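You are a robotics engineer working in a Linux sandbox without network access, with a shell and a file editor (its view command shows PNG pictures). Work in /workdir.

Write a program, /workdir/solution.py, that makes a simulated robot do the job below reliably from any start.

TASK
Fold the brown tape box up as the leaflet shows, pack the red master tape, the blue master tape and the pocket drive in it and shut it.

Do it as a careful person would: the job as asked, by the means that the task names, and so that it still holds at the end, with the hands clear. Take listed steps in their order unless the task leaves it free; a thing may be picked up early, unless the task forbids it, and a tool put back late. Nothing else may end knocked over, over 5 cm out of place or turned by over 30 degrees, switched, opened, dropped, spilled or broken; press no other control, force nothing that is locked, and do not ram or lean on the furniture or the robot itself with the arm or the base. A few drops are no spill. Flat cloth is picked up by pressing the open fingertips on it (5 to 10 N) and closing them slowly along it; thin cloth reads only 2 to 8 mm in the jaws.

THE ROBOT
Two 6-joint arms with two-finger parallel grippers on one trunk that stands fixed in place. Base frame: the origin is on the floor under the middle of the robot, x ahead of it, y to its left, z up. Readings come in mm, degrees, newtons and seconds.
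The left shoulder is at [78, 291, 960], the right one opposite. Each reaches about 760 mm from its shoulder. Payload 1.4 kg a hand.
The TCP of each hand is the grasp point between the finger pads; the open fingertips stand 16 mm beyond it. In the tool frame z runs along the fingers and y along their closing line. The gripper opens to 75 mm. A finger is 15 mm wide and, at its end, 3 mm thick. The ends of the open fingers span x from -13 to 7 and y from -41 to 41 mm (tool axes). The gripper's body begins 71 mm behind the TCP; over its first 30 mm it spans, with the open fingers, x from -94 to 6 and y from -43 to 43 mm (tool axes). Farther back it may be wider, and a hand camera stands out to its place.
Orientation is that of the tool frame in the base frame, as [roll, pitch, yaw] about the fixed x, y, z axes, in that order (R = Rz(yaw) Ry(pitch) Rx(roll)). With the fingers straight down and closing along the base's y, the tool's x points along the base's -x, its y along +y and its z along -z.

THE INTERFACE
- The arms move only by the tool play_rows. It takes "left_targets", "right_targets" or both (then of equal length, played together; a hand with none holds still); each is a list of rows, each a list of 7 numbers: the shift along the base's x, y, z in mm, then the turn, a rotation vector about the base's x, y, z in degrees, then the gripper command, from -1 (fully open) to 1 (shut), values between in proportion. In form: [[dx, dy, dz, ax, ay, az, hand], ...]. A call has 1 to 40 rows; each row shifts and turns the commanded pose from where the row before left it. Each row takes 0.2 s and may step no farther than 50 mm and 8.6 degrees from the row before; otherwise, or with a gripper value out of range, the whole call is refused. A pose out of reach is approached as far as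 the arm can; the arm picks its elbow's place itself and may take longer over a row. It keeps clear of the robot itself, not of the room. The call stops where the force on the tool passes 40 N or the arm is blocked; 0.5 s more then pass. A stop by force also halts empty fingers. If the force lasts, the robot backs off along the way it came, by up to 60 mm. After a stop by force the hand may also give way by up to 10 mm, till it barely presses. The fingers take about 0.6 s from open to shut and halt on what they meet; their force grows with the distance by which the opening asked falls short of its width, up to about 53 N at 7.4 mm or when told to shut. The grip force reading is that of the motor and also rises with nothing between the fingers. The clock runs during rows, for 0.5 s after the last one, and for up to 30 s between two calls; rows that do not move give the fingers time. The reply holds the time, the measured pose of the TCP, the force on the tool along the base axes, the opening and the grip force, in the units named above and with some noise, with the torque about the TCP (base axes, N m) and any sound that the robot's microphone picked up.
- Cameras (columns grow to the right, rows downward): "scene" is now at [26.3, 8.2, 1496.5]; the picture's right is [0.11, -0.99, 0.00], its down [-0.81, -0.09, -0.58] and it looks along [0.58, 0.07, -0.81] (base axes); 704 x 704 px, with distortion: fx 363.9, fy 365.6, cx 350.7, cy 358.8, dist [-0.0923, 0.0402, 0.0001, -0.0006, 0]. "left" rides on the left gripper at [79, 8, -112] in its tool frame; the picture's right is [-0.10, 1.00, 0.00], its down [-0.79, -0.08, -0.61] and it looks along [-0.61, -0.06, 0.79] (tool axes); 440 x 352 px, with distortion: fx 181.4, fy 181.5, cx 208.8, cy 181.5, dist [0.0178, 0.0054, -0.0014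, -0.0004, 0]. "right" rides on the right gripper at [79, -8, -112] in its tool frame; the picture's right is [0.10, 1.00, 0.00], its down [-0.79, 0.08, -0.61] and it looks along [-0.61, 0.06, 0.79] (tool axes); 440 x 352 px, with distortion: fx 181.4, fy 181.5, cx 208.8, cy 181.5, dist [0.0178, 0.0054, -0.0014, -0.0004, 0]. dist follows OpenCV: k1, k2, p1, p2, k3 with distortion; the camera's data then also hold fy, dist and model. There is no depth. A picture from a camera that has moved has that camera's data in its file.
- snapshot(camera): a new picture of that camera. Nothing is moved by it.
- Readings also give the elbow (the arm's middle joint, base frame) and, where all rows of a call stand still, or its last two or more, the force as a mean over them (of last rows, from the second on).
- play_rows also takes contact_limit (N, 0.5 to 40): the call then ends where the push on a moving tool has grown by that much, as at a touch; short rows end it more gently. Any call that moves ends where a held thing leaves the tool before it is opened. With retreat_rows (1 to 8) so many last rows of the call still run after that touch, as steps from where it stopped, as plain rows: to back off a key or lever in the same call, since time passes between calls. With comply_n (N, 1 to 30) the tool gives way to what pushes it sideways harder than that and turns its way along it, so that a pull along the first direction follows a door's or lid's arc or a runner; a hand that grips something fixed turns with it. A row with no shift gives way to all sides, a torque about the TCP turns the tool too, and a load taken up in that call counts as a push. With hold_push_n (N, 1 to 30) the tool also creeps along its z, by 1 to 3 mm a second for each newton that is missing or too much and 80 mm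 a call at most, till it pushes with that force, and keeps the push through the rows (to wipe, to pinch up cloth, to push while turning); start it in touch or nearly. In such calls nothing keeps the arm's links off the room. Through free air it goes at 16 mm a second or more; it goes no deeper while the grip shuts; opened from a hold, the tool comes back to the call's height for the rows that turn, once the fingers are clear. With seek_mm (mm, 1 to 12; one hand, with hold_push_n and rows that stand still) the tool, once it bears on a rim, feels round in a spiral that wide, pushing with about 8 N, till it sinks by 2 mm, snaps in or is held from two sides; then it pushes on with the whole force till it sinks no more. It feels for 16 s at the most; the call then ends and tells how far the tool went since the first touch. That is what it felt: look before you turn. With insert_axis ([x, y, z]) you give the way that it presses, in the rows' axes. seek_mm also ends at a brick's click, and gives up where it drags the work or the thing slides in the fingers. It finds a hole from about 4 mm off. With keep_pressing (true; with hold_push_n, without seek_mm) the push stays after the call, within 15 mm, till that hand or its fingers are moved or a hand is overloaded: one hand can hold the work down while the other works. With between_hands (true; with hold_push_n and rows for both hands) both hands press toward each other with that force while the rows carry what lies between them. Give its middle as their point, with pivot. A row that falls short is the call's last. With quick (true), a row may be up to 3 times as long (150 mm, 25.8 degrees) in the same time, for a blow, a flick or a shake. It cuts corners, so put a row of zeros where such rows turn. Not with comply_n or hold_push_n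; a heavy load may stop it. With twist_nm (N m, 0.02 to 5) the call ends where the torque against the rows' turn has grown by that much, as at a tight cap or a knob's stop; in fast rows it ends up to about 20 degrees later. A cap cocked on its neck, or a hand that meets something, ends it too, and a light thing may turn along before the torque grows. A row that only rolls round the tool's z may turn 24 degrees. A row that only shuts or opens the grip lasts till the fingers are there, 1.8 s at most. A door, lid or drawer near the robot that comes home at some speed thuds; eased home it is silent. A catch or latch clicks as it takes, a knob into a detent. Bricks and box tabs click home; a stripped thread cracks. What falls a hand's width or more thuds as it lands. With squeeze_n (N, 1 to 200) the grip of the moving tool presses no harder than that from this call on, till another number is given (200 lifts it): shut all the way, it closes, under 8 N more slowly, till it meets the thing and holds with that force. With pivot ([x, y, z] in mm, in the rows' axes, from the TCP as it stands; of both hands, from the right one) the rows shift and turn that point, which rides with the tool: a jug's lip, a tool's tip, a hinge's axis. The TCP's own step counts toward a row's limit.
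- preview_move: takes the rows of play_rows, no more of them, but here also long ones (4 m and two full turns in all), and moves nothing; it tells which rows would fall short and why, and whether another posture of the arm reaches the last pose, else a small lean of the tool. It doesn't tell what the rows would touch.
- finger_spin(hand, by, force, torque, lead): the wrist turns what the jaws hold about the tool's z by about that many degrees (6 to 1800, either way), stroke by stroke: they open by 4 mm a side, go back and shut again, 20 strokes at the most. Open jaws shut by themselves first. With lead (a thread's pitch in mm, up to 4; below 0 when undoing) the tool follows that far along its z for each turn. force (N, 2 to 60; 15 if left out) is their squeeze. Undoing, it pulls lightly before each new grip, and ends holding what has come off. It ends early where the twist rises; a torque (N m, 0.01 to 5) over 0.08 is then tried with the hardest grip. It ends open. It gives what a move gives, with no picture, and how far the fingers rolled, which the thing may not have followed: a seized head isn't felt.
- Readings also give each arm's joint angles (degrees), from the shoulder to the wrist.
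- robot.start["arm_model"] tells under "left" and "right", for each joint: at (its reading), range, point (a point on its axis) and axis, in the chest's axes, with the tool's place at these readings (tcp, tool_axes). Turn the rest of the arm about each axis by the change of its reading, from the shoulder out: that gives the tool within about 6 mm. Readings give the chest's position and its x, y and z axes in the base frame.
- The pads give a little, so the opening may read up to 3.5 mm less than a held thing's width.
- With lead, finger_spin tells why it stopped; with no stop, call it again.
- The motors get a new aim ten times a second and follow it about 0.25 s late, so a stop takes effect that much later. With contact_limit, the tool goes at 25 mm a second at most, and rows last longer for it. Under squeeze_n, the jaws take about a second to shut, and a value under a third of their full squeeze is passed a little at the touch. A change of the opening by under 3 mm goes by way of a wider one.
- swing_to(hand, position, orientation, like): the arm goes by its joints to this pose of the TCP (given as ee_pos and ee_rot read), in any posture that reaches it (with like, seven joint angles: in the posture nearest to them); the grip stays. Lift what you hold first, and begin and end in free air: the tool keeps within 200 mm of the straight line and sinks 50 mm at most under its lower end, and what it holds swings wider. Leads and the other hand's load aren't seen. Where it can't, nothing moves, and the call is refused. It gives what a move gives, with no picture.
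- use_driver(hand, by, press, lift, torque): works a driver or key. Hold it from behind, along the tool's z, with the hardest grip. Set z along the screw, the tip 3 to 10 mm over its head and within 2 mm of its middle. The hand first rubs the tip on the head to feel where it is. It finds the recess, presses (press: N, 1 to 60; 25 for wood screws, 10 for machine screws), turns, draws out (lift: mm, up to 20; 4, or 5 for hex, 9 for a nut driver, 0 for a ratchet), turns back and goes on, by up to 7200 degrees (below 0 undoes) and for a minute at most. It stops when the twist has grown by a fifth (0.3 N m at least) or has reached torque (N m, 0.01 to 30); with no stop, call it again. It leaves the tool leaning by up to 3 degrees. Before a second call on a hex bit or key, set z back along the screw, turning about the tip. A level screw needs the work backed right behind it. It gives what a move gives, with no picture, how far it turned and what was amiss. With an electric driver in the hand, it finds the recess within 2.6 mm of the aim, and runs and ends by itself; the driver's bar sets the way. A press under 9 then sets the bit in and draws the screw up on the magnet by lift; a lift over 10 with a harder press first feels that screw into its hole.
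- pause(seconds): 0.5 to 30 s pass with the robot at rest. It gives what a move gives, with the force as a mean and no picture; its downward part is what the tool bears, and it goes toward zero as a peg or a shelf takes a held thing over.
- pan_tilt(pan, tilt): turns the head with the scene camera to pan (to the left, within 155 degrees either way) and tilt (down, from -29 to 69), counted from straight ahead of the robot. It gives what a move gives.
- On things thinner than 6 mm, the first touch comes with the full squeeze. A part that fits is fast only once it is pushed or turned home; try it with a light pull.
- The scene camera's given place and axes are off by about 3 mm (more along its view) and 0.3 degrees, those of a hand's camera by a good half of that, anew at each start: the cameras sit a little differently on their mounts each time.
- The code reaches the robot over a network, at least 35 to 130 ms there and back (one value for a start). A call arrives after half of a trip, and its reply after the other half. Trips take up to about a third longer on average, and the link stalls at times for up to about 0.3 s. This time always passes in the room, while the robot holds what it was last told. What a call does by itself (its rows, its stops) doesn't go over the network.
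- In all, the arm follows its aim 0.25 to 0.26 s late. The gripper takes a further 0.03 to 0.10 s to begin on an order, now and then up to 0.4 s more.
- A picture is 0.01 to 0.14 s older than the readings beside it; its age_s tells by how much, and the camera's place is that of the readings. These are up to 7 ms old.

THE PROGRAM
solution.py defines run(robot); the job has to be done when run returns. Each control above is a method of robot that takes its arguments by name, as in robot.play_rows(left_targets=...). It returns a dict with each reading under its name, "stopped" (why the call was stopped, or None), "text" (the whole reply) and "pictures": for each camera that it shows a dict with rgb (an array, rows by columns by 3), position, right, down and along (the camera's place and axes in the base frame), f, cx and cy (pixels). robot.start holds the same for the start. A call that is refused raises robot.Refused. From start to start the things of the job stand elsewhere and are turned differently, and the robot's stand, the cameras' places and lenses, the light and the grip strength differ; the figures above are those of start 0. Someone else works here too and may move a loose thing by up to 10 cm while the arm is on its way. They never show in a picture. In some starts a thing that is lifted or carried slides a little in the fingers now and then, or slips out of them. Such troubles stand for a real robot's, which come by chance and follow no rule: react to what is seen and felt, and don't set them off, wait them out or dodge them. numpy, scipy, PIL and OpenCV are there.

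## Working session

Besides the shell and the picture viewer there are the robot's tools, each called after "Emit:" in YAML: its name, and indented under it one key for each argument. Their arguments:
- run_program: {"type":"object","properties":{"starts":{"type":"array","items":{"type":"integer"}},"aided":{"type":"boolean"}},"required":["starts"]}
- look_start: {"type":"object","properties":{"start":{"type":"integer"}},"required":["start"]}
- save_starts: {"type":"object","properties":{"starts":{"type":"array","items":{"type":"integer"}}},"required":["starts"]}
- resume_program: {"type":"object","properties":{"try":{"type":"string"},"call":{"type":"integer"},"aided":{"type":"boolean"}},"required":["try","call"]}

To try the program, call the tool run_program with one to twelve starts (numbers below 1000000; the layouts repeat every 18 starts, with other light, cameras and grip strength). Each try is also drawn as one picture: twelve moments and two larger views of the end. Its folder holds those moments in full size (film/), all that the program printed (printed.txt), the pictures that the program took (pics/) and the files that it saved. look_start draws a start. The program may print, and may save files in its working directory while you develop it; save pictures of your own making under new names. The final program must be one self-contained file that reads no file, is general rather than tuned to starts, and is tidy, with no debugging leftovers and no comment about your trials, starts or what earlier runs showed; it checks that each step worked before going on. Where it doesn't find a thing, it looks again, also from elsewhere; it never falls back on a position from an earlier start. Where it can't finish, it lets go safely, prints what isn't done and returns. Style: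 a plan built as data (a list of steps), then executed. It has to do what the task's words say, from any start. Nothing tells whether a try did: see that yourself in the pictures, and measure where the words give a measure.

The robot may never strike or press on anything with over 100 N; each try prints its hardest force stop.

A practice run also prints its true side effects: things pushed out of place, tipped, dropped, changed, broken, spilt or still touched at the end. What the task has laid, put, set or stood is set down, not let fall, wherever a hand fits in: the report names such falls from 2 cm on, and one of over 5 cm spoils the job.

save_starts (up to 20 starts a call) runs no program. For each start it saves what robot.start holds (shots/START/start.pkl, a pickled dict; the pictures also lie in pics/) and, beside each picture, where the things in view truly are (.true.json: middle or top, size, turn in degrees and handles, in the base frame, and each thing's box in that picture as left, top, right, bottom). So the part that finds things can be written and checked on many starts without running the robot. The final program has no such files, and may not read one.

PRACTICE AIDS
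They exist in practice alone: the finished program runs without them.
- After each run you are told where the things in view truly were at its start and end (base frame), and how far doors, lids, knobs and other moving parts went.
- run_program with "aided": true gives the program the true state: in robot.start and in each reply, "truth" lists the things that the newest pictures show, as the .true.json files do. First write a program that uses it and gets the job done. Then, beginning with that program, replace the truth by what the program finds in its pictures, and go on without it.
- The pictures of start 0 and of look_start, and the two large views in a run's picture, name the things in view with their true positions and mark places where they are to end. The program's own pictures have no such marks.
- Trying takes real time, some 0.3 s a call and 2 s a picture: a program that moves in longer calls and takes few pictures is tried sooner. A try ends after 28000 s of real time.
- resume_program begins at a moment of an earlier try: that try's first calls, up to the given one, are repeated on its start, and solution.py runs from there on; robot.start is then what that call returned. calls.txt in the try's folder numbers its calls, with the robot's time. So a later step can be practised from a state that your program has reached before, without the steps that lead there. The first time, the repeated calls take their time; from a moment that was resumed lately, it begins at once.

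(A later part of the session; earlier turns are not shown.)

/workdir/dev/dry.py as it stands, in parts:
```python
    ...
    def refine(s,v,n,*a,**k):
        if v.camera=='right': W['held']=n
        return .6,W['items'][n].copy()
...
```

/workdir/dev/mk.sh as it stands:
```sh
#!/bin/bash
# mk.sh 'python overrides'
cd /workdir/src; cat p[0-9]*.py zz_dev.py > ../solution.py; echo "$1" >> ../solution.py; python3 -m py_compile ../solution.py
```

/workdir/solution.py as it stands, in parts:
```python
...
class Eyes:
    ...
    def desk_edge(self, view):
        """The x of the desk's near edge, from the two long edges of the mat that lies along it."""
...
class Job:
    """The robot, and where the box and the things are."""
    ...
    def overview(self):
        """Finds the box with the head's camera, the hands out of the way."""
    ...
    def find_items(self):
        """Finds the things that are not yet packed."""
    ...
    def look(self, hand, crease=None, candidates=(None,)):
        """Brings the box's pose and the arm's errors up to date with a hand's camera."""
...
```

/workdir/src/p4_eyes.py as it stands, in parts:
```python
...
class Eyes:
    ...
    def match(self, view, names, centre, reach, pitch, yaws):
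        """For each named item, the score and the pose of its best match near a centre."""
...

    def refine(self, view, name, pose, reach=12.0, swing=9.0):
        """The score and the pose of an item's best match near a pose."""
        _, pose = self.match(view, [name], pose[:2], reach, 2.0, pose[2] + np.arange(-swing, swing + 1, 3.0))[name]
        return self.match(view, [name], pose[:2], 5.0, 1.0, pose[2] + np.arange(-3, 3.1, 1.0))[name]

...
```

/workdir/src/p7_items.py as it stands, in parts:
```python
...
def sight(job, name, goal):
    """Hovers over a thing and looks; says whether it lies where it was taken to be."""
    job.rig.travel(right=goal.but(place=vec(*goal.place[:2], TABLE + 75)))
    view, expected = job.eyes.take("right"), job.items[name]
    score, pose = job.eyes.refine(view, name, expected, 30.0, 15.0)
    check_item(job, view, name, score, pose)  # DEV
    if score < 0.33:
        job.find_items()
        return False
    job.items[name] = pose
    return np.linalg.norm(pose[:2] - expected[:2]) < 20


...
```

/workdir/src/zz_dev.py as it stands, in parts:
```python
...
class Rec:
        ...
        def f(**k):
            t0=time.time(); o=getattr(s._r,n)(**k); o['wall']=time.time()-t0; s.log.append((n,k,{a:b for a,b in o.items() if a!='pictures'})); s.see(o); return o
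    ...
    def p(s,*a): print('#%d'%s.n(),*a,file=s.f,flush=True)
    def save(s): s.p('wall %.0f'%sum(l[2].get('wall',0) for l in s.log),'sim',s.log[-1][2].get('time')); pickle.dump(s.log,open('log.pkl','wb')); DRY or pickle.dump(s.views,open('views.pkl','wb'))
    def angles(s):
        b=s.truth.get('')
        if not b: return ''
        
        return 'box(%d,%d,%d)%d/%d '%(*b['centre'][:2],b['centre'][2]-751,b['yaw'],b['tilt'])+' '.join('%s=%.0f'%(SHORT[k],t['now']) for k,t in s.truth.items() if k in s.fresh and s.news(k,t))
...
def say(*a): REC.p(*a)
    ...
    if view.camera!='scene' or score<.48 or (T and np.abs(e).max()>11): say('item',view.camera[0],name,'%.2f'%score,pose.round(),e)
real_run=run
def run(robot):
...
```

Emit:
run_program:
  starts: [14,12,5,17]
  aided: true

```text
start 14: the program ran to its end; ended at 5 s after 3 calls; force stops 0; side effects: none; picture: runs/041_start14/film.png
truly, at the start (base frame, mm): brown tape box middle [331.0, 69.0, 751.0], turned 7.0 degrees; master tape middle [359.0, -167.0, 760.0], turned -66.0 degrees; brown tape box inside top [331.0, 70.0, 753.0], turned 7.0 degrees; master tape middle [283.0, -289.0, 758.0], turned 136.0 degrees; pocket drive middle [508.0, -250.0, 760.0], turned 91.0 degrees; brown tape box left side middle [215.0, 54.0, 751.0], turned to -0.0 degrees (shut 90.0, open 0.0); brown tape box front wall middle [347.0, -53.0, 751.0], turned to -0.0 degrees (shut 90.0, open 0.0); brown tape box left front ear middle [231.0, -68.0, 751.0], turned to -0.0 degrees (shut 90.0, open 0.0); brown tape box back wall middle [316.0, 190.0, 751.0], turned to 0.0 degrees (shut 90.0, open 0.0); brown tape box left back ear middle [200.0, 175.0, 751.0], turned to 0.0 degrees (shut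 90.0, open 0.0); brown tape box wall top middle [350.0, -81.0, 751.0], turned to -0.0 degrees (shut 90.0, open 0.0); brown tape box right side middle [448.0, 83.0, 751.0], turned to -0.0 degrees (shut 90.0, open 0.0); brown tape box inner wall middle [354.0, -110.0, 751.0], turned to 0.0 degrees (shut 90.0, open 0.0); brown tape box right front ear middle [463.0, -38.0, 751.0], turned to -0.0 degrees (shut 90.0, open 0.0); brown tape box right back ear middle [432.0, 204.0, 751.0], turned to 0.0 degrees (shut 90.0, open 0.0); brown tape box lid middle [302.0, 306.0, 751.0], turned to 0.0 degrees (shut 90.0, open 0.0)
truly, at the end (base frame, mm): brown tape box middle [331.0, 69.0, 751.0], turned 7.0 degrees; master tape middle [359.0, -167.0, 760.0], turned -66.0 degrees; brown tape box inside top [331.0, 70.0, 753.0], turned 7.0 degrees; master tape middle [283.0, -289.0, 758.0], turned 136.0 degrees; pocket drive middle [508.0, -250.0, 760.0], turned 91.0 degrees; brown tape box lid flap middle [288.0, 418.0, 751.0], turned to 0.0 degrees (shut 90.0, open 0.0); brown tape box left lid wing middle [195.0, 296.0, 751.0], turned to 0.0 degrees (shut 90.0, open 0.0); brown tape box lid middle [302.0, 306.0, 751.0], turned to 0.0 degrees (shut 90.0, open 0.0); brown tape box right lid wing middle [407.0, 323.0, 751.0], turned to 0.0 degrees (shut 90.0, open 0.0); brown tape box left back ear middle [200.0, 175.0, 751.0], turned to 0.0 degrees (shut 90.0, open 0.0); brown tape box back wall middle [316.0, 190.0, 751.0], turned to 0.0 degrees (shut 90.0, open 0.0); brown tape box right back ear middle [432.0, 204.0, 751.0], turned to 0.0 degrees (shut 90.0, open 0.0); brown tape box inner wall middle [354.0, -110.0, 751.0], turned to 0.0 degrees (shut 90.0, open 0.0)
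truly, parts that move: brown tape box left side turns from 90 (shut) to 0 (open) degrees: -0 at the start, -0 to -0 on the way, -0 at the end; brown tape box front wall turns from 90 (shut) to 0 (open) degrees: -0 at the start, -0 to -0 on the way, -0 at the end; brown tape box left front ear turns from 90 (shut) to 0 (open) degrees: -0 at the start, -0 to -0 on the way, -0 at the end; brown tape box back wall turns from 90 (shut) to 0 (open) degrees: 0 at the start, 0 to 0 on the way, 0 at the end; brown tape box left back ear turns from 90 (shut) to 0 (open) degrees: 0 at the start, 0 to 0 on the way, 0 at the end; brown tape box wall top turns from 90 (shut) to 0 (open) degrees: -0 at the start, -0 to -0 on the way, -0 at the end; brown tape box right side turns from 90 (shut) to 0 (open) degrees: -0 at the start, -0 to -0 on the way, -0 at the end; brown tape box inner wall turns from 90 (shut) to 0 (open) degrees: 0 at the start, 0 to 0 on the way, 0 at the end

start 12: the program ran to its end; ended at 5 s after 3 calls; force stops 0; side effects: none; picture: runs/041_start12/film.png
truly, at the start (base frame, mm): brown tape box middle [363.0, 146.0, 751.0], turned -14.0 degrees; master tape middle [302.0, -277.0, 758.0], turned 100.0 degrees; brown tape box inside top [363.0, 148.0, 753.0], turned -14.0 degrees; master tape middle [303.0, -181.0, 758.0], turned 171.0 degrees; pocket drive middle [416.0, -202.0, 758.0], turned 146.0 degrees; brown tape box left front ear middle [220.0, 55.0, 751.0], turned to -0.0 degrees (shut 90.0, open 0.0); brown tape box wall top middle [327.0, 0.0, 751.0], turned to -0.0 degrees (shut 90.0, open 0.0); brown tape box front wall middle [334.0, 28.0, 751.0], turned to -0.0 degrees (shut 90.0, open 0.0); brown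 tape box inner wall middle [320.0, -28.0, 751.0], turned to 0.0 degrees (shut 90.0, open 0.0); brown tape box left side middle [249.0, 174.0, 751.0], turned to 0.0 degrees (shut 90.0, open 0.0); brown tape box right front ear middle [448.0, 0.0, 751.0], turned to -0.0 degrees (shut 90.0, open 0.0); brown tape box right side middle [477.0, 119.0, 751.0], turned to 0.0 degrees (shut 90.0, open 0.0); brown tape box left back ear middle [278.0, 292.0, 751.0], turned to 0.0 degrees (shut 90.0, open 0.0); brown tape box back wall middle [391.0, 265.0, 751.0], turned to -0.0 degrees (shut 90.0, open 0.0); brown tape box right back ear middle [505.0, 237.0, 751.0], turned to 0.0 degrees (shut 90.0, open 0.0); brown tape box lid middle [419.0, 379.0, 751.0], turned to 0.0 degrees (shut 90.0, open 0.0)
truly, at the end (base frame, mm): brown tape box middle [363.0, 146.0, 751.0], turned -14.0 degrees; master tape middle [302.0, -277.0, 758.0], turned 100.0 degrees; brown tape box inside top [363.0, 148.0, 753.0], turned -14.0 degrees; master tape middle [303.0, -181.0, 758.0], turned 171.0 degrees; pocket drive middle [416.0, -202.0, 758.0], turned 146.0 degrees; brown tape box left lid wing middle [316.0, 408.0, 751.0], turned to 0.0 degrees (shut 90.0, open 0.0); brown tape box left back ear middle [278.0, 292.0, 751.0], turned to 0.0 degrees (shut 90.0, open 0.0); brown tape box lid middle [419.0, 379.0, 751.0], turned to 0.0 degrees (shut 90.0, open 0.0); brown tape box lid flap middle [445.0, 488.0, 751.0], turned to 0.0 degrees (shut 90.0, open 0.0); brown tape box back wall middle [391.0, 265.0, 751.0], turned to -0.0 degrees (shut 90.0, open 0.0); brown tape box left side middle [249.0, 174.0, 751.0], turned to 0.0 degrees (shut 90.0, open 0.0); brown tape box right lid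 wing middle [524.0, 357.0, 751.0], turned to 0.0 degrees (shut 90.0, open 0.0)
truly, parts that move: brown tape box left front ear turns from 90 (shut) to 0 (open) degrees: -0 at the start, -0 to -0 on the way, -0 at the end; brown tape box wall top turns from 90 (shut) to 0 (open) degrees: -0 at the start, -0 to -0 on the way, -0 at the end; brown tape box front wall turns from 90 (shut) to 0 (open) degrees: -0 at the start, -0 to -0 on the way, -0 at the end; brown tape box inner wall turns from 90 (shut) to 0 (open) degrees: 0 at the start, 0 to 0 on the way, 0 at the end; brown tape box left side turns from 90 (shut) to 0 (open) degrees: 0 at the start, 0 to 0 on the way, 0 at the end; brown tape box right front ear turns from 90 (shut) to 0 (open) degrees: -0 at the start, -0 to -0 on the way, -0 at the end; brown tape box right side turns from 90 (shut) to 0 (open) degrees: 0 at the start, 0 to 0 on the way, 0 at the end; brown tape box left back ear turns from 90 (shut) to 0 (open) degrees: 0 at the start, 0 to 0 on the way, 0 at the end

start 5: the program ran to its end; ended at 4 s after 3 calls; force stops 0; side effects: none; picture: runs/041_start5/film.png
truly, at the start (base frame, mm): brown tape box middle [461.0, 178.0, 751.0], turned -19.0 degrees; master tape middle [380.0, -98.0, 758.0], turned 16.0 degrees; brown tape box inside top [461.0, 180.0, 753.0], turned -19.0 degrees; master tape middle [622.0, -43.0, 758.0], turned -172.0 degrees; pocket drive middle [559.0, -134.0, 758.0], turned -16.0 degrees; brown tape box left side middle [350.0, 217.0, 751.0], turned to 0.0 degrees (shut 90.0, open 0.0); brown tape box left back ear middle [390.0, 332.0, 751.0], turned to 0.0 degrees (shut 90.0, open 0.0); brown tape box left front ear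 middle [310.0, 101.0, 751.0], turned to -0.0 degrees (shut 90.0, open 0.0); brown tape box back wall middle [501.0, 294.0, 751.0], turned to -0.0 degrees (shut 90.0, open 0.0); brown tape box front wall middle [420.0, 63.0, 751.0], turned to -0.0 degrees (shut 90.0, open 0.0); brown tape box wall top middle [411.0, 36.0, 751.0], turned to 0.0 degrees (shut 90.0, open 0.0); brown tape box left lid wing middle [439.0, 443.0, 751.0], turned to 0.0 degrees (shut 90.0, open 0.0); brown tape box right side middle [571.0, 140.0, 751.0], turned to 0.0 degrees (shut 90.0, open 0.0); brown tape box inner wall middle [402.0, 9.0, 751.0], turned to 0.0 degrees (shut 90.0, open 0.0); brown tape box lid middle [539.0, 404.0, 751.0], turned to 0.0 degrees (shut 90.0, open 0.0); brown tape box right back ear middle [611.0, 255.0, 751.0], turned to 0.0 degrees (shut 90.0, open 0.0)
truly, at the end (base frame, mm): brown tape box middle [461.0, 178.0, 751.0], turned -19.0 degrees; master tape middle [380.0, -98.0, 758.0], turned 16.0 degrees; brown tape box inside top [461.0, 180.0, 753.0], turned -19.0 degrees; master tape middle [622.0, -43.0, 758.0], turned -172.0 degrees; pocket drive middle [559.0, -134.0, 758.0], turned -16.0 degrees; brown tape box left back ear middle [390.0, 332.0, 751.0], turned to 0.0 degrees (shut 90.0, open 0.0); brown tape box left lid wing middle [439.0, 443.0, 751.0], turned to 0.0 degrees (shut 90.0, open 0.0); brown tape box left side middle [350.0, 217.0, 751.0], turned to 0.0 degrees (shut 90.0, open 0.0); brown tape box back wall middle [501.0, 294.0, 751.0], turned to -0.0 degrees (shut 90.0, open 0.0); brown tape box lid middle [539.0, 404.0, 751.0], turned to 0.0 degrees (shut 90.0, open 0.0); brown tape box left front ear middle [310.0, 101.0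, 751.0], turned to -0.0 degrees (shut 90.0, open 0.0)
truly, parts that move: brown tape box left side turns from 90 (shut) to 0 (open) degrees: 0 at the start, 0 to 0 on the way, 0 at the end; brown tape box left back ear turns from 90 (shut) to 0 (open) degrees: 0 at the start, 0 to 0 on the way, 0 at the end; brown tape box left front ear turns from 90 (shut) to 0 (open) degrees: -0 at the start, -0 to -0 on the way, -0 at the end; brown tape box back wall turns from 90 (shut) to 0 (open) degrees: -0 at the start, -0 to -0 on the way, -0 at the end; brown tape box front wall turns from 90 (shut) to 0 (open) degrees: -0 at the start, -0 to -0 on the way, -0 at the end; brown tape box wall top turns from 90 (shut) to 0 (open) degrees: 0 at the start, 0 to 0 on the way, 0 at the end; brown tape box left lid wing turns from 90 (shut) to 0 (open) degrees: 0 at the start, 0 to 0 on the way, 0 at the end; brown tape box right side turns from 90 (shut) to 0 (open) degrees: 0 at the start, 0 to 0 on the way, 0 at the end

start 17: the program ran to its end; ended at 5 s after 3 calls; force stops 0; side effects: none; picture: runs/041_start17/film.png
truly, at the start (base frame, mm): brown tape box middle [497.0, 71.0, 751.0], turned 4.0 degrees; master tape middle [485.0, -302.0, 758.0], turned -7.0 degrees; brown tape box inside top [496.0, 73.0, 753.0], turned 4.0 degrees; master tape middle [592.0, -222.0, 758.0], turned 120.0 degrees; pocket drive middle [731.0, -131.0, 758.0], turned 126.0 degrees; brown tape box left side middle [380.0, 63.0, 751.0], turned to 0.0 degrees (shut 90.0, open 0.0); brown tape box left back ear middle [372.0, 185.0, 751.0], turned to 0.0 degrees (shut 90.0, open 0.0); brown tape box left front ear middle [388.0, -59.0, 751.0], turned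 to -0.0 degrees (shut 90.0, open 0.0); brown tape box inner wall middle [509.0, -108.0, 751.0], turned to 0.0 degrees (shut 90.0, open 0.0); brown tape box back wall middle [488.0, 193.0, 751.0], turned to -0.0 degrees (shut 90.0, open 0.0); brown tape box left lid wing middle [373.0, 306.0, 751.0], turned to 0.0 degrees (shut 90.0, open 0.0); brown tape box wall top middle [507.0, -79.0, 751.0], turned to -0.0 degrees (shut 90.0, open 0.0); brown tape box front wall middle [505.0, -51.0, 751.0], turned to -0.0 degrees (shut 90.0, open 0.0); brown tape box lid middle [480.0, 310.0, 751.0], turned to 0.0 degrees (shut 90.0, open 0.0); brown tape box right side middle [613.0, 79.0, 751.0], turned to 0.0 degrees (shut 90.0, open 0.0); brown tape box right back ear middle [605.0, 201.0, 751.0], turned to 0.0 degrees (shut 90.0, open 0.0)
truly, at the end (base frame, mm): brown tape box middle [497.0, 71.0, 751.0], turned 4.0 degrees; master tape middle [485.0, -302.0, 758.0], turned -7.0 degrees; brown tape box inside top [496.0, 73.0, 753.0], turned 4.0 degrees; master tape middle [592.0, -222.0, 758.0], turned 120.0 degrees; pocket drive middle [731.0, -131.0, 758.0], turned 126.0 degrees; brown tape box left lid wing middle [373.0, 306.0, 751.0], turned to 0.0 degrees (shut 90.0, open 0.0); brown tape box lid flap middle [473.0, 422.0, 751.0], turned to 0.0 degrees (shut 90.0, open 0.0); brown tape box left back ear middle [372.0, 185.0, 751.0], turned to 0.0 degrees (shut 90.0, open 0.0); brown tape box lid middle [480.0, 310.0, 751.0], turned to 0.0 degrees (shut 90.0, open 0.0)
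truly, parts that move: brown tape box left side turns from 90 (shut) to 0 (open) degrees: 0 at the start, 0 to 0 on the way, 0 at the end; brown tape box left back ear turns from 90 (shut) to 0 (open) degrees: 0 at the start, 0 to 0 on the way, 0 at the end; brown tape box left front ear turns from 90 (shut) to 0 (open) degrees: -0 at the start, -0 to -0 on the way, -0 at the end; brown tape box inner wall turns from 90 (shut) to 0 (open) degrees: 0 at the start, 0 to 0 on the way, 0 at the end; brown tape box back wall turns from 90 (shut) to 0 (open) degrees: -0 at the start, -0 to -0 on the way, -0 at the end; brown tape box left lid wing turns from 90 (shut) to 0 (open) degrees: 0 at the start, 0 to 0 on the way, 0 at the end; brown tape box wall top turns from 90 (shut) to 0 (open) degrees: -0 at the start, -0 to -0 on the way, -0 at the end; brown tape box front wall turns from 90 (shut) to 0 (open) degrees: -0 at the start, -0 to -0 on the way, -0 at the end
```

```bash
cd /workdir && cat runs/041_start14/log.txt
```

```text
#0 ===== find the box and the things t=0 box(331,69,0)7/0 
#3 verview
    check(self, view, found, 'overview')  # DEV
    ~~~~~^^^^^^^^^^^^^^^^^^^^^^^^^^^^^^^
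  File "solution.py", line 1484, in check
    E=job.eyes;keep(job,view,found=found,tag=tag);b=REC.truth.get('');L=getattr(E,'last',((0,0),0,0));txt=''
               ~~~~^^^^^^^^^^^^^^^^^^^^^^^^^^^^^^
  File "solution.py", line 1482, in keep
    if not DRY: REC.views.append(dict(n=REC.n(),cam=view.camera,pic=view.picture,joints=view.joints,openings=view.openings,laden=view.laden,state=job.eyes.state.copy(),cov=job.eyes.covariance.astype('f'),truth={n:t.get('now',t['centre'][:2]+[t['yaw']]) for n,t in REC.truth.items()},items=REC.items,**k))
                                                                                                                                                                                                                                 ~^^^^^^^^^^
KeyError: 'centre'

#3 END box(331,69,0)7/0 
#3 wall 6 sim None
```

```bash
cd /workdir && python3 - <<'E'
s=open('src/zz_dev.py').read()
s=s.replace("t.get('now',t['centre'][:2]+[t['yaw']]) for n,t in REC.truth.items()}","t['now'] if 'now' in t else (t.get('centre'),t.get('yaw')) for n,t in REC.truth.items()}")
s=s.replace("real_run=run","""def safe(f):
    def g(*a,**k):
        try: f(*a,**k)
        except Exception: say('HOOK',traceback.format_exc()[-200:])
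    return g
check,check_item,tell=safe(check),safe(check_item),safe(tell)
real_run=run""").replace("s.log[-1][2].get('time')","max(l[2].get('time') or 0 for l in s.log)")
s=s.replace("b=s.truth.get('')\n        if not b: return ''","b=s.truth.get('')\n        if not b or 'centre' not in b: return ''")
open('src/zz_dev.py','w').write(s)
E
dev/mk.sh 'OVERRIDE=True'; mkdir -p /tmp/w; cat > /tmp/t1.py <<'E'
import os;os.chdir('/tmp/w')
exec(open('/workdir/solution.py').read())
import types
for s in [0,2,5,8,9,13,15,17]:
    D=pickle.load(open(f'/workdir/runs/040_start{s}/data.pkl','rb'));cur=[0]
    class M:
        start=dict(D[0]['reading'],truth=D[0]['truth']);Refused=Exception
        def play_rows(s,**k): return dict(D[cur[0]]['reading'])
        pause=play_rows
        def snapshot(s,camera): d=D[cur[0]];return dict(pictures={camera:d['pic']},truth=d['truth'])
    REC=Rec(M());REC.f=__import__('sys').stdout;job=Job(REC);t=time.time()
    print(s,job.eyes.desk_edge(job.overview()),time.time()-t);job.find_items()
    for k in (1,2,3,6):
        cur[0]=k;t=time.time()
        try: job.look(D[k]['cam'],*(('far side',np.arange(0,60,12.)) if k==2 else ()))
        except Trouble as e: print(e)
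E
python3 /tmp/t1.py
```

```text
0 302.5 0.5521674156188965
#10 look l  far side -1 0.81 0.85 s12 n99 d[ 1.9 -2.1 -0.4] 
#12 look l    0.82 0.60 s1 n106 d[ 2.6 -2.6 -0.3] 
2 202.5 0.5297238826751709
#10 look l  far side -2 0.71 0.72 s5 n114 d[-0.2 -1.9 -0.4] 
#12 look l    0.75 0.59 s1 n121 d[ 0.3 -1.  -0.6] 
5 302.5 0.5455048084259033
#10 look l  far side -1 0.80 0.84 s9 n101 d[-4.4 -3.3  0.1] 
8 205.0 0.5697288513183594
#10 look l  far side -3 0.91 0.66 s5 n99 d[-2.   1.7 -0.3] fS:-3/0
9 147.5 0.5942678451538086
#10 look l  far side 3 0.80 0.91 s1 n103 d[-6.1 -5.2  0.6] 
13 305.0 0.602726936340332
#6 item s pocket drive 0.44 [ 590. -268.   83.] [-0.9  1.1 25. ]
#10 look l  far side -0 0.71 0.67 s4 n141 d[0.7 1.9 0. ] fS:24/-0
15 312.5 0.5971095561981201
#10 look l  far side -2 0.66 0.64 s0 n135 d[ 3.  -1.1  0.6] 
17 352.5 0.6175632476806641
#10 look l  far side -3 0.98 0.91 s8 n107 d[-1.9 -3.  -0.2] fS:-3/0
```

```bash
cd /workdir && python3 - <<'E'
s=open('src/p4_eyes.py').read()
s=s.replace('''    def refine(self, view, name, pose, reach=12.0, swing=9.0):
        """The score and the pose of an item's best match near a pose."""
        _, pose = self.match(view, [name], pose[:2], reach, 2.0, pose[2] + np.arange(-swing, swing + 1, 3.0))[name]
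''','''    def refine(self, view, name, pose, reach=16.0):
        """The score and the pose of an item's best match near a place."""
        _, pose = self.match(view, [name], pose[:2], reach, 1.5, np.arange(0, 180, 3.0))[name]
''')
open('src/p4_eyes.py','w').write(s)
s=open('src/p7_items.py').read().replace("expected, 30.0, 15.0)","expected, 32.0)");open('src/p7_items.py','w').write(s)
E
dev/mk.sh 'OVERRIDE=True'; python3 /tmp/t1.py | grep item; python3 dev/dry.py 5
```

```text
#6 item s pocket drive 0.44 [ 590. -268.   83.] [-0.9  1.  25. ]
#6 item s blue tape 0.47 [ 594. -228.  115.] [ 2. -6. -5.]
5  714 put drag near side far side put put drag put {}
```

Emit:
run_program:
  starts: [14,5,17]
  aided: true

```text
start 14: the program ran to its end; ended at 275 s after 125 calls; force stops 2, the hardest at 40 N; side effects: tape box right side is still touched; picture: runs/042_start14/film.png
truly, at the start (base frame, mm): brown tape box middle [331.0, 69.0, 751.0], turned 7.0 degrees; master tape middle [359.0, -167.0, 760.0], turned -66.0 degrees; brown tape box inside top [331.0, 70.0, 753.0], turned 7.0 degrees; master tape middle [283.0, -289.0, 758.0], turned 136.0 degrees; pocket drive middle [508.0, -250.0, 760.0], turned 91.0 degrees; brown tape box left side middle [215.0, 54.0, 751.0], turned to -0.0 degrees (shut 90.0, open 0.0); brown tape box front wall middle [347.0, -53.0, 751.0], turned to -0.0 degrees (shut 90.0, open 0.0); brown tape box left front ear middle [231.0, -68.0, 751.0], turned to -0.0 degrees (shut 90.0, open 0.0); brown tape box back wall middle [316.0, 190.0, 751.0], turned to 0.0 degrees (shut 90.0, open 0.0); brown tape box left back ear middle [200.0, 175.0, 751.0], turned to 0.0 degrees (shut 90.0, open 0.0);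 brown tape box wall top middle [350.0, -81.0, 751.0], turned to -0.0 degrees (shut 90.0, open 0.0); brown tape box right side middle [448.0, 83.0, 751.0], turned to -0.0 degrees (shut 90.0, open 0.0); brown tape box inner wall middle [354.0, -110.0, 751.0], turned to 0.0 degrees (shut 90.0, open 0.0); brown tape box right front ear middle [463.0, -38.0, 751.0], turned to -0.0 degrees (shut 90.0, open 0.0); brown tape box right back ear middle [432.0, 204.0, 751.0], turned to 0.0 degrees (shut 90.0, open 0.0); brown tape box lid middle [302.0, 306.0, 751.0], turned to 0.0 degrees (shut 90.0, open 0.0)
truly, at the end (base frame, mm): brown tape box middle [191.0, 117.0, 745.0], turned 14.0 degrees; master tape middle [401.0, -223.0, 758.0], turned -1.0 degrees; brown tape box inside top [190.0, 119.0, 745.0], turned 14.0 degrees; master tape middle [283.0, -289.0, 758.0], turned 136.0 degrees; pocket drive middle [508.0, -250.0, 760.0], turned 91.0 degrees; brown tape box right side middle [248.0, 136.0, 827.0], turned to 74.5 degrees (shut 90.0, open 0.0); brown tape box right front ear middle [266.0, 16.0, 842.0], turned to 0.1 degrees (shut 90.0, open 0.0); brown tape box right back ear middle [231.0, 255.0, 811.0], turned to 0.1 degrees (shut 90.0, open 0.0); brown tape box front wall middle [209.0, -3.0, 760.0], turned to 0.1 degrees (shut 90.0, open 0.0); brown tape box back wall middle [174.0, 237.0, 729.0], turned to -0.0 degrees (shut 90.0, open 0.0); brown tape box wall top middle [213.0, -31.0, 763.0], turned to -0.0 degrees (shut 90.0, open 0.0); brown tape box inner wall middle [217.0, -59.0, 767.0], turned to -0.1 degrees (shut 90.0, open 0.0); brown tape box left side middle [104.0, 95.0, 669.0], turned to 0.6 degrees (shut 90.0, open 0.0); brown tape box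 left front ear middle [122.0, -25.0, 685.0], turned to 0.1 degrees (shut 90.0, open 0.0); brown tape box right lid wing middle [236.0, 376.0, 783.0], turned to 0.2 degrees (shut 90.0, open 0.0); brown tape box left back ear middle [87.0, 215.0, 654.0], turned to 0.2 degrees (shut 90.0, open 0.0)
truly, parts that move: brown tape box left side turns from 90 (shut) to 0 (open) degrees: -0 at the start, -0 to 0.6 on the way, 0.6 at the end; brown tape box front wall turns from 90 (shut) to 0 (open) degrees: -0 at the start, -0 to 0.4 on the way, 0.1 at the end; brown tape box left front ear turns from 90 (shut) to 0 (open) degrees: -0 at the start, -0 to 0.4 on the way, 0.1 at the end; brown tape box back wall turns from 90 (shut) to 0 (open) degrees: 0 at the start, 0 to 0.3 on the way, -0 at the end; brown tape box left back ear turns from 90 (shut) to 0 (open) degrees: 0 at the start, 0 to 0.3 on the way, 0.2 at the end; brown tape box wall top turns from 90 (shut) to 0 (open) degrees: -0 at the start, -0.1 to -0 on the way, -0 at the end; brown tape box right side turns from 90 (shut) to 0 (open) degrees: -0 at the start, -0 to 138.9 on the way, 74.5 at the end; brown tape box inner wall turns from 90 (shut) to 0 (open) degrees: 0 at the start, -0.1 to 0 on the way, -0.1 at the end
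trouble: a move was stopped: stopped in row 12 (left hand): the force on the tool passed its limit at 40 N (the readings are from after the stop); the commanded pose is now the measured one
trouble: a move was stopped: stopped in row 11 (left hand): the force on the tool passed its limit at 40 N (the readings are from after the stop); the commanded pose is now the measured one
trouble: a move was stopped: row 15 (row 15: the arm would meet the robot's body; short by 5.0 mm and 0.0 degrees)
Not done: fold up one side; fold up the other side; fold in the ears; roll and lock the front wall; fold up the far wing; fold up the near wing; fold up the flap; pack the pocket drive; pack the red tape; pack the blue tape; shut the lid (a move was stopped: row 15 (row 15: the arm would meet the robot's body; short by 5.0 mm and 0.0 degrees)).

start 5: the program ran to its end; ended at 460 s after 195 calls; force stops 1, the hardest at 40 N; side effects: none; picture: runs/042_start5/film.png
truly, at the start (base frame, mm): brown tape box middle [461.0, 178.0, 751.0], turned -19.0 degrees; master tape middle [380.0, -98.0, 758.0], turned 16.0 degrees; brown tape box inside top [461.0, 180.0, 753.0], turned -19.0 degrees; master tape middle [622.0, -43.0, 758.0], turned -172.0 degrees; pocket drive middle [559.0, -134.0, 758.0], turned -16.0 degrees; brown tape box left side middle [350.0, 217.0, 751.0], turned to 0.0 degrees (shut 90.0, open 0.0); brown tape box left back ear middle [390.0, 332.0, 751.0], turned to 0.0 degrees (shut 90.0, open 0.0); brown tape box left front ear middle [310.0, 101.0, 751.0], turned to -0.0 degrees (shut 90.0, open 0.0); brown tape box back wall middle [501.0, 294.0, 751.0], turned to -0.0 degrees (shut 90.0, open 0.0); brown tape box front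 wall middle [420.0, 63.0, 751.0], turned to -0.0 degrees (shut 90.0, open 0.0); brown tape box wall top middle [411.0, 36.0, 751.0], turned to 0.0 degrees (shut 90.0, open 0.0); brown tape box left lid wing middle [439.0, 443.0, 751.0], turned to 0.0 degrees (shut 90.0, open 0.0); brown tape box right side middle [571.0, 140.0, 751.0], turned to 0.0 degrees (shut 90.0, open 0.0); brown tape box inner wall middle [402.0, 9.0, 751.0], turned to 0.0 degrees (shut 90.0, open 0.0); brown tape box lid middle [539.0, 404.0, 751.0], turned to 0.0 degrees (shut 90.0, open 0.0); brown tape box right back ear middle [611.0, 255.0, 751.0], turned to 0.0 degrees (shut 90.0, open 0.0)
truly, at the end (base frame, mm): brown tape box middle [380.0, 134.0, 751.0], turned -4.0 degrees; master tape middle [383.0, -229.0, 758.0], turned 0.0 degrees; brown tape box inside top [380.0, 136.0, 753.0], turned -4.0 degrees; master tape middle [622.0, -43.0, 758.0], turned -172.0 degrees; pocket drive middle [470.0, -343.0, 758.0], turned -16.0 degrees; brown tape box right side middle [492.0, 126.0, 766.0], turned to 35.5 degrees (shut 90.0, open 0.0); brown tape box right back ear middle [501.0, 247.0, 766.0], turned to 0.3 degrees (shut 90.0, open 0.0); brown tape box right front ear middle [482.0, 4.0, 766.0], turned to 0.2 degrees (shut 90.0, open 0.0); brown tape box back wall middle [389.0, 256.0, 752.0], turned to 0.0 degrees (shut 90.0, open 0.0); brown tape box front wall middle [370.0, 12.0, 752.0], turned to 0.2 degrees (shut 90.0, open 0.0); brown tape box left side middle [287.0, 141.0, 777.0], turned to 86.6 degrees (shut 90.0, open 0.0); brown tape box wall top middle [368.0, -17.0, 752.0], turned to -0.1 degrees (shut 90.0, open 0.0); brown tape box left back ear middle [291.0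, 263.0, 777.0], turned to -10.3 degrees (shut 90.0, open 0.0); brown tape box inner wall middle [366.0, -45.0, 752.0], turned to -0.0 degrees (shut 90.0, open 0.0); brown tape box left front ear middle [272.0, 20.0, 777.0], turned to -10.2 degrees (shut 90.0, open 0.0); brown tape box right lid wing middle [505.0, 368.0, 752.0], turned to 0.1 degrees (shut 90.0, open 0.0)
truly, parts that move: brown tape box left side turns from 90 (shut) to 0 (open) degrees: 0 at the start, 0 to 147.8 on the way, 86.6 at the end; brown tape box left back ear turns from 90 (shut) to 0 (open) degrees: 0 at the start, -31.2 to 0.8 on the way, -10.3 at the end; brown tape box left front ear turns from 90 (shut) to 0 (open) degrees: -0 at the start, -31.2 to 0.8 on the way, -10.2 at the end; brown tape box back wall turns from 90 (shut) to 0 (open) degrees: -0 at the start, -0 to 0.1 on the way, 0 at the end; brown tape box front wall turns from 90 (shut) to 0 (open) degrees: -0 at the start, -0 to 0.4 on the way, 0.2 at the end; brown tape box wall top turns from 90 (shut) to 0 (open) degrees: 0 at the start, -0.1 to 0 on the way, -0.1 at the end; brown tape box left lid wing turns from 90 (shut) to 0 (open) degrees: 0 at the start, 0 to 0.1 on the way, 0.1 at the end; brown tape box right side turns from 90 (shut) to 0 (open) degrees: 0 at the start, 0 to 60.8 on the way, 35.5 at the end
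trouble: a move was stopped: stopped in row 15 (left hand): the force on the tool passed its limit at 40 N (the readings are from after the stop); the commanded pose is now the measured one
trouble: a move was stopped: stopped in row 19 (left hand): the arm was blocked (hand on something outside); the commanded pose is now the measured one
trouble: a move was stopped: stopped in row 28 (left hand): the arm was blocked (hand on something outside); the commanded pose is now the measured one
trouble: a move was stopped: stopped in row 28 (left hand): the arm was blocked (hand on something outside); the commanded pose is now the measured one
Not done: fold up the other side; fold in the ears; roll and lock the front wall; fold up the far wing; fold up the near wing; fold up the flap; pack the pocket drive; pack the red tape; pack the blue tape; shut the lid (a move was stopped: stopped in row 28 (left hand): the arm was blocked (hand on something outside); the commanded pose is now the measured one).

start 17: the program ran to its end; ended at 320 s after 138 calls; force stops 0; side effects: none; picture: runs/042_start17/film.png
truly, at the start (base frame, mm): brown tape box middle [497.0, 71.0, 751.0], turned 4.0 degrees; master tape middle [485.0, -302.0, 758.0], turned -7.0 degrees; brown tape box inside top [496.0, 73.0, 753.0], turned 4.0 degrees; master tape middle [592.0, -222.0, 758.0], turned 120.0 degrees; pocket drive middle [731.0, -131.0, 758.0], turned 126.0 degrees; brown tape box left side middle [380.0, 63.0, 751.0], turned to 0.0 degrees (shut 90.0, open 0.0); brown tape box left back ear middle [372.0, 185.0, 751.0], turned to 0.0 degrees (shut 90.0, open 0.0); brown tape box left front ear middle [388.0, -59.0, 751.0], turned to -0.0 degrees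 (shut 90.0, open 0.0); brown tape box inner wall middle [509.0, -108.0, 751.0], turned to 0.0 degrees (shut 90.0, open 0.0); brown tape box back wall middle [488.0, 193.0, 751.0], turned to -0.0 degrees (shut 90.0, open 0.0); brown tape box left lid wing middle [373.0, 306.0, 751.0], turned to 0.0 degrees (shut 90.0, open 0.0); brown tape box wall top middle [507.0, -79.0, 751.0], turned to -0.0 degrees (shut 90.0, open 0.0); brown tape box front wall middle [505.0, -51.0, 751.0], turned to -0.0 degrees (shut 90.0, open 0.0); brown tape box lid middle [480.0, 310.0, 751.0], turned to 0.0 degrees (shut 90.0, open 0.0); brown tape box right side middle [613.0, 79.0, 751.0], turned to 0.0 degrees (shut 90.0, open 0.0); brown tape box right back ear middle [605.0, 201.0, 751.0], turned to 0.0 degrees (shut 90.0, open 0.0)
truly, at the end (base frame, mm): brown tape box middle [405.0, 135.0, 751.0], turned 0.0 degrees; master tape middle [485.0, -302.0, 758.0], turned -7.0 degrees; brown tape box inside top [405.0, 137.0, 753.0], turned 0.0 degrees; master tape middle [592.0, -222.0, 758.0], turned 120.0 degrees; pocket drive middle [731.0, -131.0, 758.0], turned 126.0 degrees; brown tape box right side middle [521.0, 134.0, 759.0], turned to 16.6 degrees (shut 90.0, open 0.0); brown tape box right back ear middle [521.0, 256.0, 759.0], turned to 0.3 degrees (shut 90.0, open 0.0); brown tape box right front ear middle [519.0, 12.0, 759.0], turned to 0.3 degrees (shut 90.0, open 0.0); brown tape box back wall middle [406.0, 258.0, 751.0], turned to -0.0 degrees (shut 90.0, open 0.0); brown tape box front wall middle [403.0, 13.0, 752.0], turned to 0.2 degrees (shut 90.0, open 0.0); brown tape box left side middle [310.0, 136.0, 777.0], turned to 83.8 degrees (shut 90.0, open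 0.0); brown tape box wall top middle [403.0, -16.0, 752.0], turned to -0.1 degrees (shut 90.0, open 0.0); brown tape box left back ear middle [310.0, 258.0, 777.0], turned to -3.6 degrees (shut 90.0, open 0.0); brown tape box inner wall middle [403.0, -44.0, 752.0], turned to -0.0 degrees (shut 90.0, open 0.0); brown tape box left front ear middle [307.0, 14.0, 777.0], turned to -3.6 degrees (shut 90.0, open 0.0); brown tape box right lid wing middle [514.0, 377.0, 752.0], turned to 0.0 degrees (shut 90.0, open 0.0)
truly, parts that move: brown tape box left side turns from 90 (shut) to 0 (open) degrees: 0 at the start, 0 to 142.6 on the way, 83.8 at the end; brown tape box left back ear turns from 90 (shut) to 0 (open) degrees: 0 at the start, -17.7 to 0.6 on the way, -3.6 at the end; brown tape box left front ear turns from 90 (shut) to 0 (open) degrees: -0 at the start, -17.8 to 0.6 on the way, -3.6 at the end; brown tape box inner wall turns from 90 (shut) to 0 (open) degrees: 0 at the start, -0.1 to 0 on the way, -0 at the end; brown tape box back wall turns from 90 (shut) to 0 (open) degrees: -0 at the start, -0 to 0.3 on the way, -0 at the end; brown tape box left lid wing turns from 90 (shut) to 0 (open) degrees: 0 at the start, 0 to 0 on the way, 0 at the end; brown tape box wall top turns from 90 (shut) to 0 (open) degrees: -0 at the start, -0.1 to -0 on the way, -0.1 at the end; brown tape box front wall turns from 90 (shut) to 0 (open) degrees: -0 at the start, -0 to 1 on the way, 0.2 at the end
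trouble: the near side is out of reach
trouble: a move was stopped: stopped in row 19 (left hand): the arm was blocked (hand on something outside); the commanded pose is now the measured one
trouble: a move was stopped: stopped in row 19 (left hand): the arm was blocked (hand on something outside); the commanded pose is now the measured one
trouble: a move was stopped: stopped in row 28 (left hand): the arm was blocked (hand on something outside); the commanded pose is now the measured one
Not done: fold up the other side; fold in the ears; roll and lock the front wall; fold up the far wing; fold up the near wing; fold up the flap; pack the pocket drive; pack the red tape; pack the blue tape; shut the lid (a move was stopped: stopped in row 28 (left hand): the arm was blocked (hand on something outside); the commanded pose is now the measured one).
```

```bash
cd /workdir; for s in 14 5 17; do echo "--- $s"; cut -c1-135 runs/042_start$s/log.txt | sed 's/a move was stopped: //'; done
```

```text
--- 14
#0 ===== find the box and the things t=0 box(331,69,0)7/0 
#3 desk 210.0
#16 ===== put the things aside t=26 box(331,69,0)7/0 
#19 item r red tape 0.70 [ 357. -172.  116.] [-2.1 -4.9  2. ]
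#21 grasp r want [  -6 -238    6] is [  -9 -237    4] F [-1  0  0] w 57.5 box(331,69,0)7/0  
#24 put r want [  29 -301    6] is [  28 -301    4] F [0 1 1] w 57.5 box(331,69,1)7/0  
#28 ===== fold up one side t=49 box(331,69,1)7/0 
#31 look l  far side -0 0.79 0.92 s1 n84 d[ 2.  -4.5  0.2] 
#34   lift from 0: shut 70.2 (70.0) want 22 w 62.4 (68.9) g 0 box(332,69,0)7/0 fS=5
#38 look l  far side 9 0.84 0.92 s2 n84 d[ 1.6 -5.   0.3] fS:9/5
#43 TROUBLE stopped in row 12 (left hand): the force on the tool passed its limit at 40 N (the readings are from af
#51 look l  far side 4 0.88 0.92 s4 n81 d[ 2.2 -3.7  0.1] 
#56 TROUBLE stopped in row 11 (left hand): the force on the tool passed its limit at 40 N (the readings are from af
#64 look l  far side 8 0.82 0.89 s5 n83 d[ 2.3 -3.9 -0.2] 
#67   lift from 8: shut 69.5 (70.0) want 55 w 58.4 (63.1) g 0 box(323,68,0)7/0 fS=16
#71 look l  far side 16 0.91 0.87 s9 n83 d[ 4.7 -3.6  0.6] fS:6/16
#74   lift from 16: shut 68.4 (70.0) want 64 w 50.4 (60.4) g 0 box(320,68,0)6/0 fS=24
#78 look l  far side 24 0.95 0.83 s10 n83 d[ 4.4 -3.9  0.4] fS:8/24
#81   lift from 24: shut 60.2 (70.0) want 72 w 47.5 (55.1) g 7 box(312,68,0)5/0 fS=50
#85 look l  far side 21 0.84 0.72 s17 n83 d[ 3.9 -6.   0.6] fS:21/25
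#88   lift from 21: shut 68.2 (70.0) want 70 w 50.4 (58.5) g 3 box(307,68,0)5/0 fS=61
#92 look l  far side 26 0.95 0.74 s1 n82 d[ 3.7 -5.9  0. ] fS:26/30
#95   lift from 26: shut 59.3 (70.0) want 74 w 45.6 (54.6) g 0 box(297,68,0)4/0 fS=71
#99 look l  far side 35 0.87 0.54 s3 n83 d[ 4.  -6.7 -0.1] 
#102   lift from 35: shut 56.2 (70.0) want 89 w 39.2 (48.5) g 0 box(292,69,0)3/0 fS=100
#106 look l  far side 52 0.85 0.53 s2 n152 d[ 5.8 -5.1  0.5] fS:52/49
#109   lift from 52: shut 55.9 (70.0) want 125 w 20.5 (27.8) g 5 box(284,69,0)2/0 fS=136 fFE=-2 fBE=-2
#113 look l  far side 69 0.94 0.68 s6 n155 d[ 4.2 -6.7  0.3] fS:104/69
#115   over 26 27.1 box(273,69,0)0/0 fS=139 fFE=-9 fBE=-9
#119 look l  far side 81 0.91 0.72 s5 n159 d[22.4 -6.8  0.2] fS:104/81
#123 TROUBLE row 15 (row 15: the arm would meet the robot's body; short by 5.0 mm and 0.0 degrees) box(212,117,0)8/
#125 END box(191,117,-6)14/41 fS=74
#125 wall 381 sim 274.9
--- 5
#0 ===== find the box and the things t=0 box(461,178,0)-19/0 
#3 desk 302.5
#16 ===== put the things aside t=25 box(461,178,0)-19/0 
#19 item r red tape 0.67 [ 376. -101.   16.] [-4.  -2.9  0. ]
#21 grasp r want [  11 -288    6] is [  11 -288    6] F [1 0 1] w 56.9 box(461,178,0)-19/0  
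#24 put r want [  56 -409    6] is [  56 -411    4] F [0 1 1] w 56.9 box(461,178,0)-19/0  
#31 item r pocket drive 0.58 [ 554. -137.  168.] [-5. -3.  4.]
#38 ===== fold up one side t=73 box(461,178,0)-19/0 
#50 look l  near side 0 0.72 0.88 s2 n84 d[-3.3 -3.6  0.4] nS:8/0
#53   lift from 0: shut 67.1 (70.0) want 21 w 61.4 (66.0) g 8 box(425,167,0)-20/0 nS=26
#57 look l  near side 7 0.75 0.88 s5 n85 d[-3.4 -3.   0.7] nS:24/7
#60   lift from 7: shut 65.6 (70.0) want 48 w 53.8 (61.4) g 4 box(427,167,0)-20/0 nS=51
#64 look l  near side 21 0.77 0.92 s12 n85 d[-6.5 -0.3  1. ] nS:12/21
#67   lift from 21: shut 61.6 (70.0) want 64 w 49.8 (57.3) g 3 box(431,165,0)-19/0 
#71 look l  near side 25 0.77 0.93 s14 n85 d[-6.3  0.5  0.4] nS:13/25
#74   lift from 25: shut 63.5 (70.0) want 69 w 48.2 (56.1) g 0 box(430,166,0)-19/0 nS=77
#78 look l  near side 40 0.78 0.95 s12 n87 d[-4.8 -1.7  0.5] nS:13/40
#81   lift from 40: shut 70.2 (70.0) want 97 w 37.8 (46.7) g 0 box(430,166,0)-19/0 nS=100
#82   over 25 23.9 box(430,166,0)-19/0 nS=117
#86 look l  near side 62 0.82 0.63 s0 n151 d[-4.4 -2.3  0.3] 
#88   over 25 25.6 box(430,166,0)-19/0 nS=138 nBE=-6 nFE=-6
#92 look l  near side 79 0.89 0.73 s0 n150 d[-3.9 -1.9  0.3] nS:111/79
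#94   over 21 21.5 box(431,165,0)-19/0 nS=140 nBE=-12 nFE=-12
#98 look l  near side 83 0.91 0.74 s2 n149 d[-5.1 -2.4  0.7] nS:102/83
#100   over 8 8.7 box(436,165,0)-19/0 
#104 look l  near side 84 0.93 0.75 s4 n145 d[-5.3 -2.1  0.4] nS:108/84
#108 TROUBLE stopped in row 15 (left hand): the force on the tool passed its limit at 40 N (the readings are from a
#125 look l  near side 84 0.87 0.75 s2 n152 d[ 2.3 -5.9  1.8] nS:102/84
#127   over 32 32.8 box(421,163,0)-16/0 nS=142 nBE=-15 nFE=-15
#131 look l  near side 84 0.89 0.74 s0 n149 d[ 2.1 -4.5  1.9] nS:110/84
#133   over 26 26.3 box(421,163,0)-16/0 nS=143 nBE=-20 nFE=-20
#137 look l  near side 85 0.90 0.72 s0 n147 d[ 1.7 -3.4  1.8] nS:110/85
#139   over 20 20.7 box(423,163,0)-16/0 nS=148 nBE=-31 nFE=-31
#143 look l  near side 88 0.92 0.74 s0 n147 d[ 0.7 -3.5  2. ] nS:110/88 nBE:0/-10 nFE:0/-10
#143 ===== fold up the other side t=336 box(426,163,0)-16/0 nS=88 nBE=-10 nFE=-10
#155 look l  far side 1 0.82 0.94 s3 n74 d[ 2.9 -4.1  2. ] 
#158   lift from 1: shut 67.8 (70.0) want 22 w 61.3 (66.6) g 0 box(403,131,0)-2/0 fS=4
#162 look l  far side 9 0.84 0.95 s8 n72 d[ 2.3 -4.7  2. ] fS:9/4
#167 TROUBLE stopped in row 19 (left hand): the arm was blocked (hand on something outside); the commanded pose is 
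#175 look l  far side 15 0.91 0.94 s8 n71 d[ 2.5 -3.6  1.5] fS:15/21
#180 TROUBLE stopped in row 28 (left hand): the arm was blocked (hand on something outside); the commanded pose is 
#188 look l  far side 28 0.96 0.94 s5 n75 d[ 4.8 -4.3  2.2] 
#193 TROUBLE stopped in row 28 (left hand): the arm was blocked (hand on something outside); the commanded pose is 
#195 END box(380,134,0)-4/0 
#195 wall 543 sim 460.1
--- 17
#0 ===== find the box and the things t=0 box(497,71,0)4/0 
#3 desk 352.5
#16 item s blue tape 0.47 [ 595. -227.  117.] [ 2.6 -5.2 -3. ]
#16 ===== put the things aside t=25 box(497,71,0)4/0 
#16 ===== fold up one side t=25 box(497,71,0)4/0 
#28 look l  near side 4 0.83 0.69 s0 n86 d[-0.6 -3.5 -0.2] nS:4/0
#31   lift from 4: shut 66.9 (70.0) want 42 w 54.0 (63.4) g 0 box(458,135,0)1/0 nS=13
#35 look l  near side 13 0.83 0.71 s5 n86 d[-0.  -3.2  0.3] nS:22/13
#38   lift from 13: shut 66.7 (70.0) want 51 w 52.4 (62.0) g 0 box(462,136,0)2/0 nS=18
#42 look l  near side 16 0.83 0.74 s6 n84 d[-1.  -3.1 -0.1] 
#45   lift from 16: shut 65.2 (70.0) want 54 w 53.0 (60.4) g 4 box(466,136,0)2/0 nS=55
#49 look l  near side 26 0.89 0.74 s1 n85 d[-1.7 -2.1  0.1] 
#52   lift from 26: shut 65.1 (70.0) want 67 w 50.0 (57.2) g 2 box(467,136,0)2/0 nS=75
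#56 look l  near side 34 0.94 0.80 s9 n86 d[-0.6 -2.5  0. ] nS:34/39
#56 TROUBLE the near side is out of reach box(467,136,0)2/0 nS=39
#73 look l  near side 38 0.87 0.54 s0 n93 d[-0.5 -4.2 -0.5] nS:28/38
#76   lift from 38: shut 56.4 (70.0) want 92 w 37.8 (46.6) g 0 box(438,159,0)1/0 nS=105
#77   over 24 23.6 box(438,159,0)1/0 nS=123
#81 look l  near side 68 0.87 0.52 s0 n92 d[-0.6 -3.1 -0.1] 
#83   over 27 27.2 box(438,159,0)1/0 nS=140 nBE=-11 nFE=-11
#87 look l  near side 84 0.92 0.61 s0 n151 d[-2.2 -2.6  0.1] nS:84/81
#89   over 25 26.0 box(441,160,0)1/0 nS=143 nBE=-18 nFE=-18
#93 look l  near side 88 0.93 0.63 s2 n148 d[-1.7 -3.4  0.8] nS:88/84
#93 ===== fold up the other side t=214 box(442,160,1)1/0 nS=84 nBE=-4 nFE=-4
#105 look l  far side 5 0.80 0.90 s0 n73 d[-1.4 -4.1 -0.5] fS:5/0
#110 TROUBLE stopped in row 19 (left hand): the arm was blocked (hand on something outside); the commanded pose is 
#118 look l  far side 10 0.87 0.91 s6 n75 d[-1.  -3.1  0.2] fS:10/7
#123 TROUBLE stopped in row 19 (left hand): the arm was blocked (hand on something outside); the commanded pose is 
#131 look l  far side 16 0.88 0.91 s12 n74 d[-0.4 -3.7 -0.2] 
#136 TROUBLE stopped in row 28 (left hand): the arm was blocked (hand on something outside); the commanded pose is 
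#138 END box(405,135,0)0/0 
#138 wall 409 sim 320.3
```

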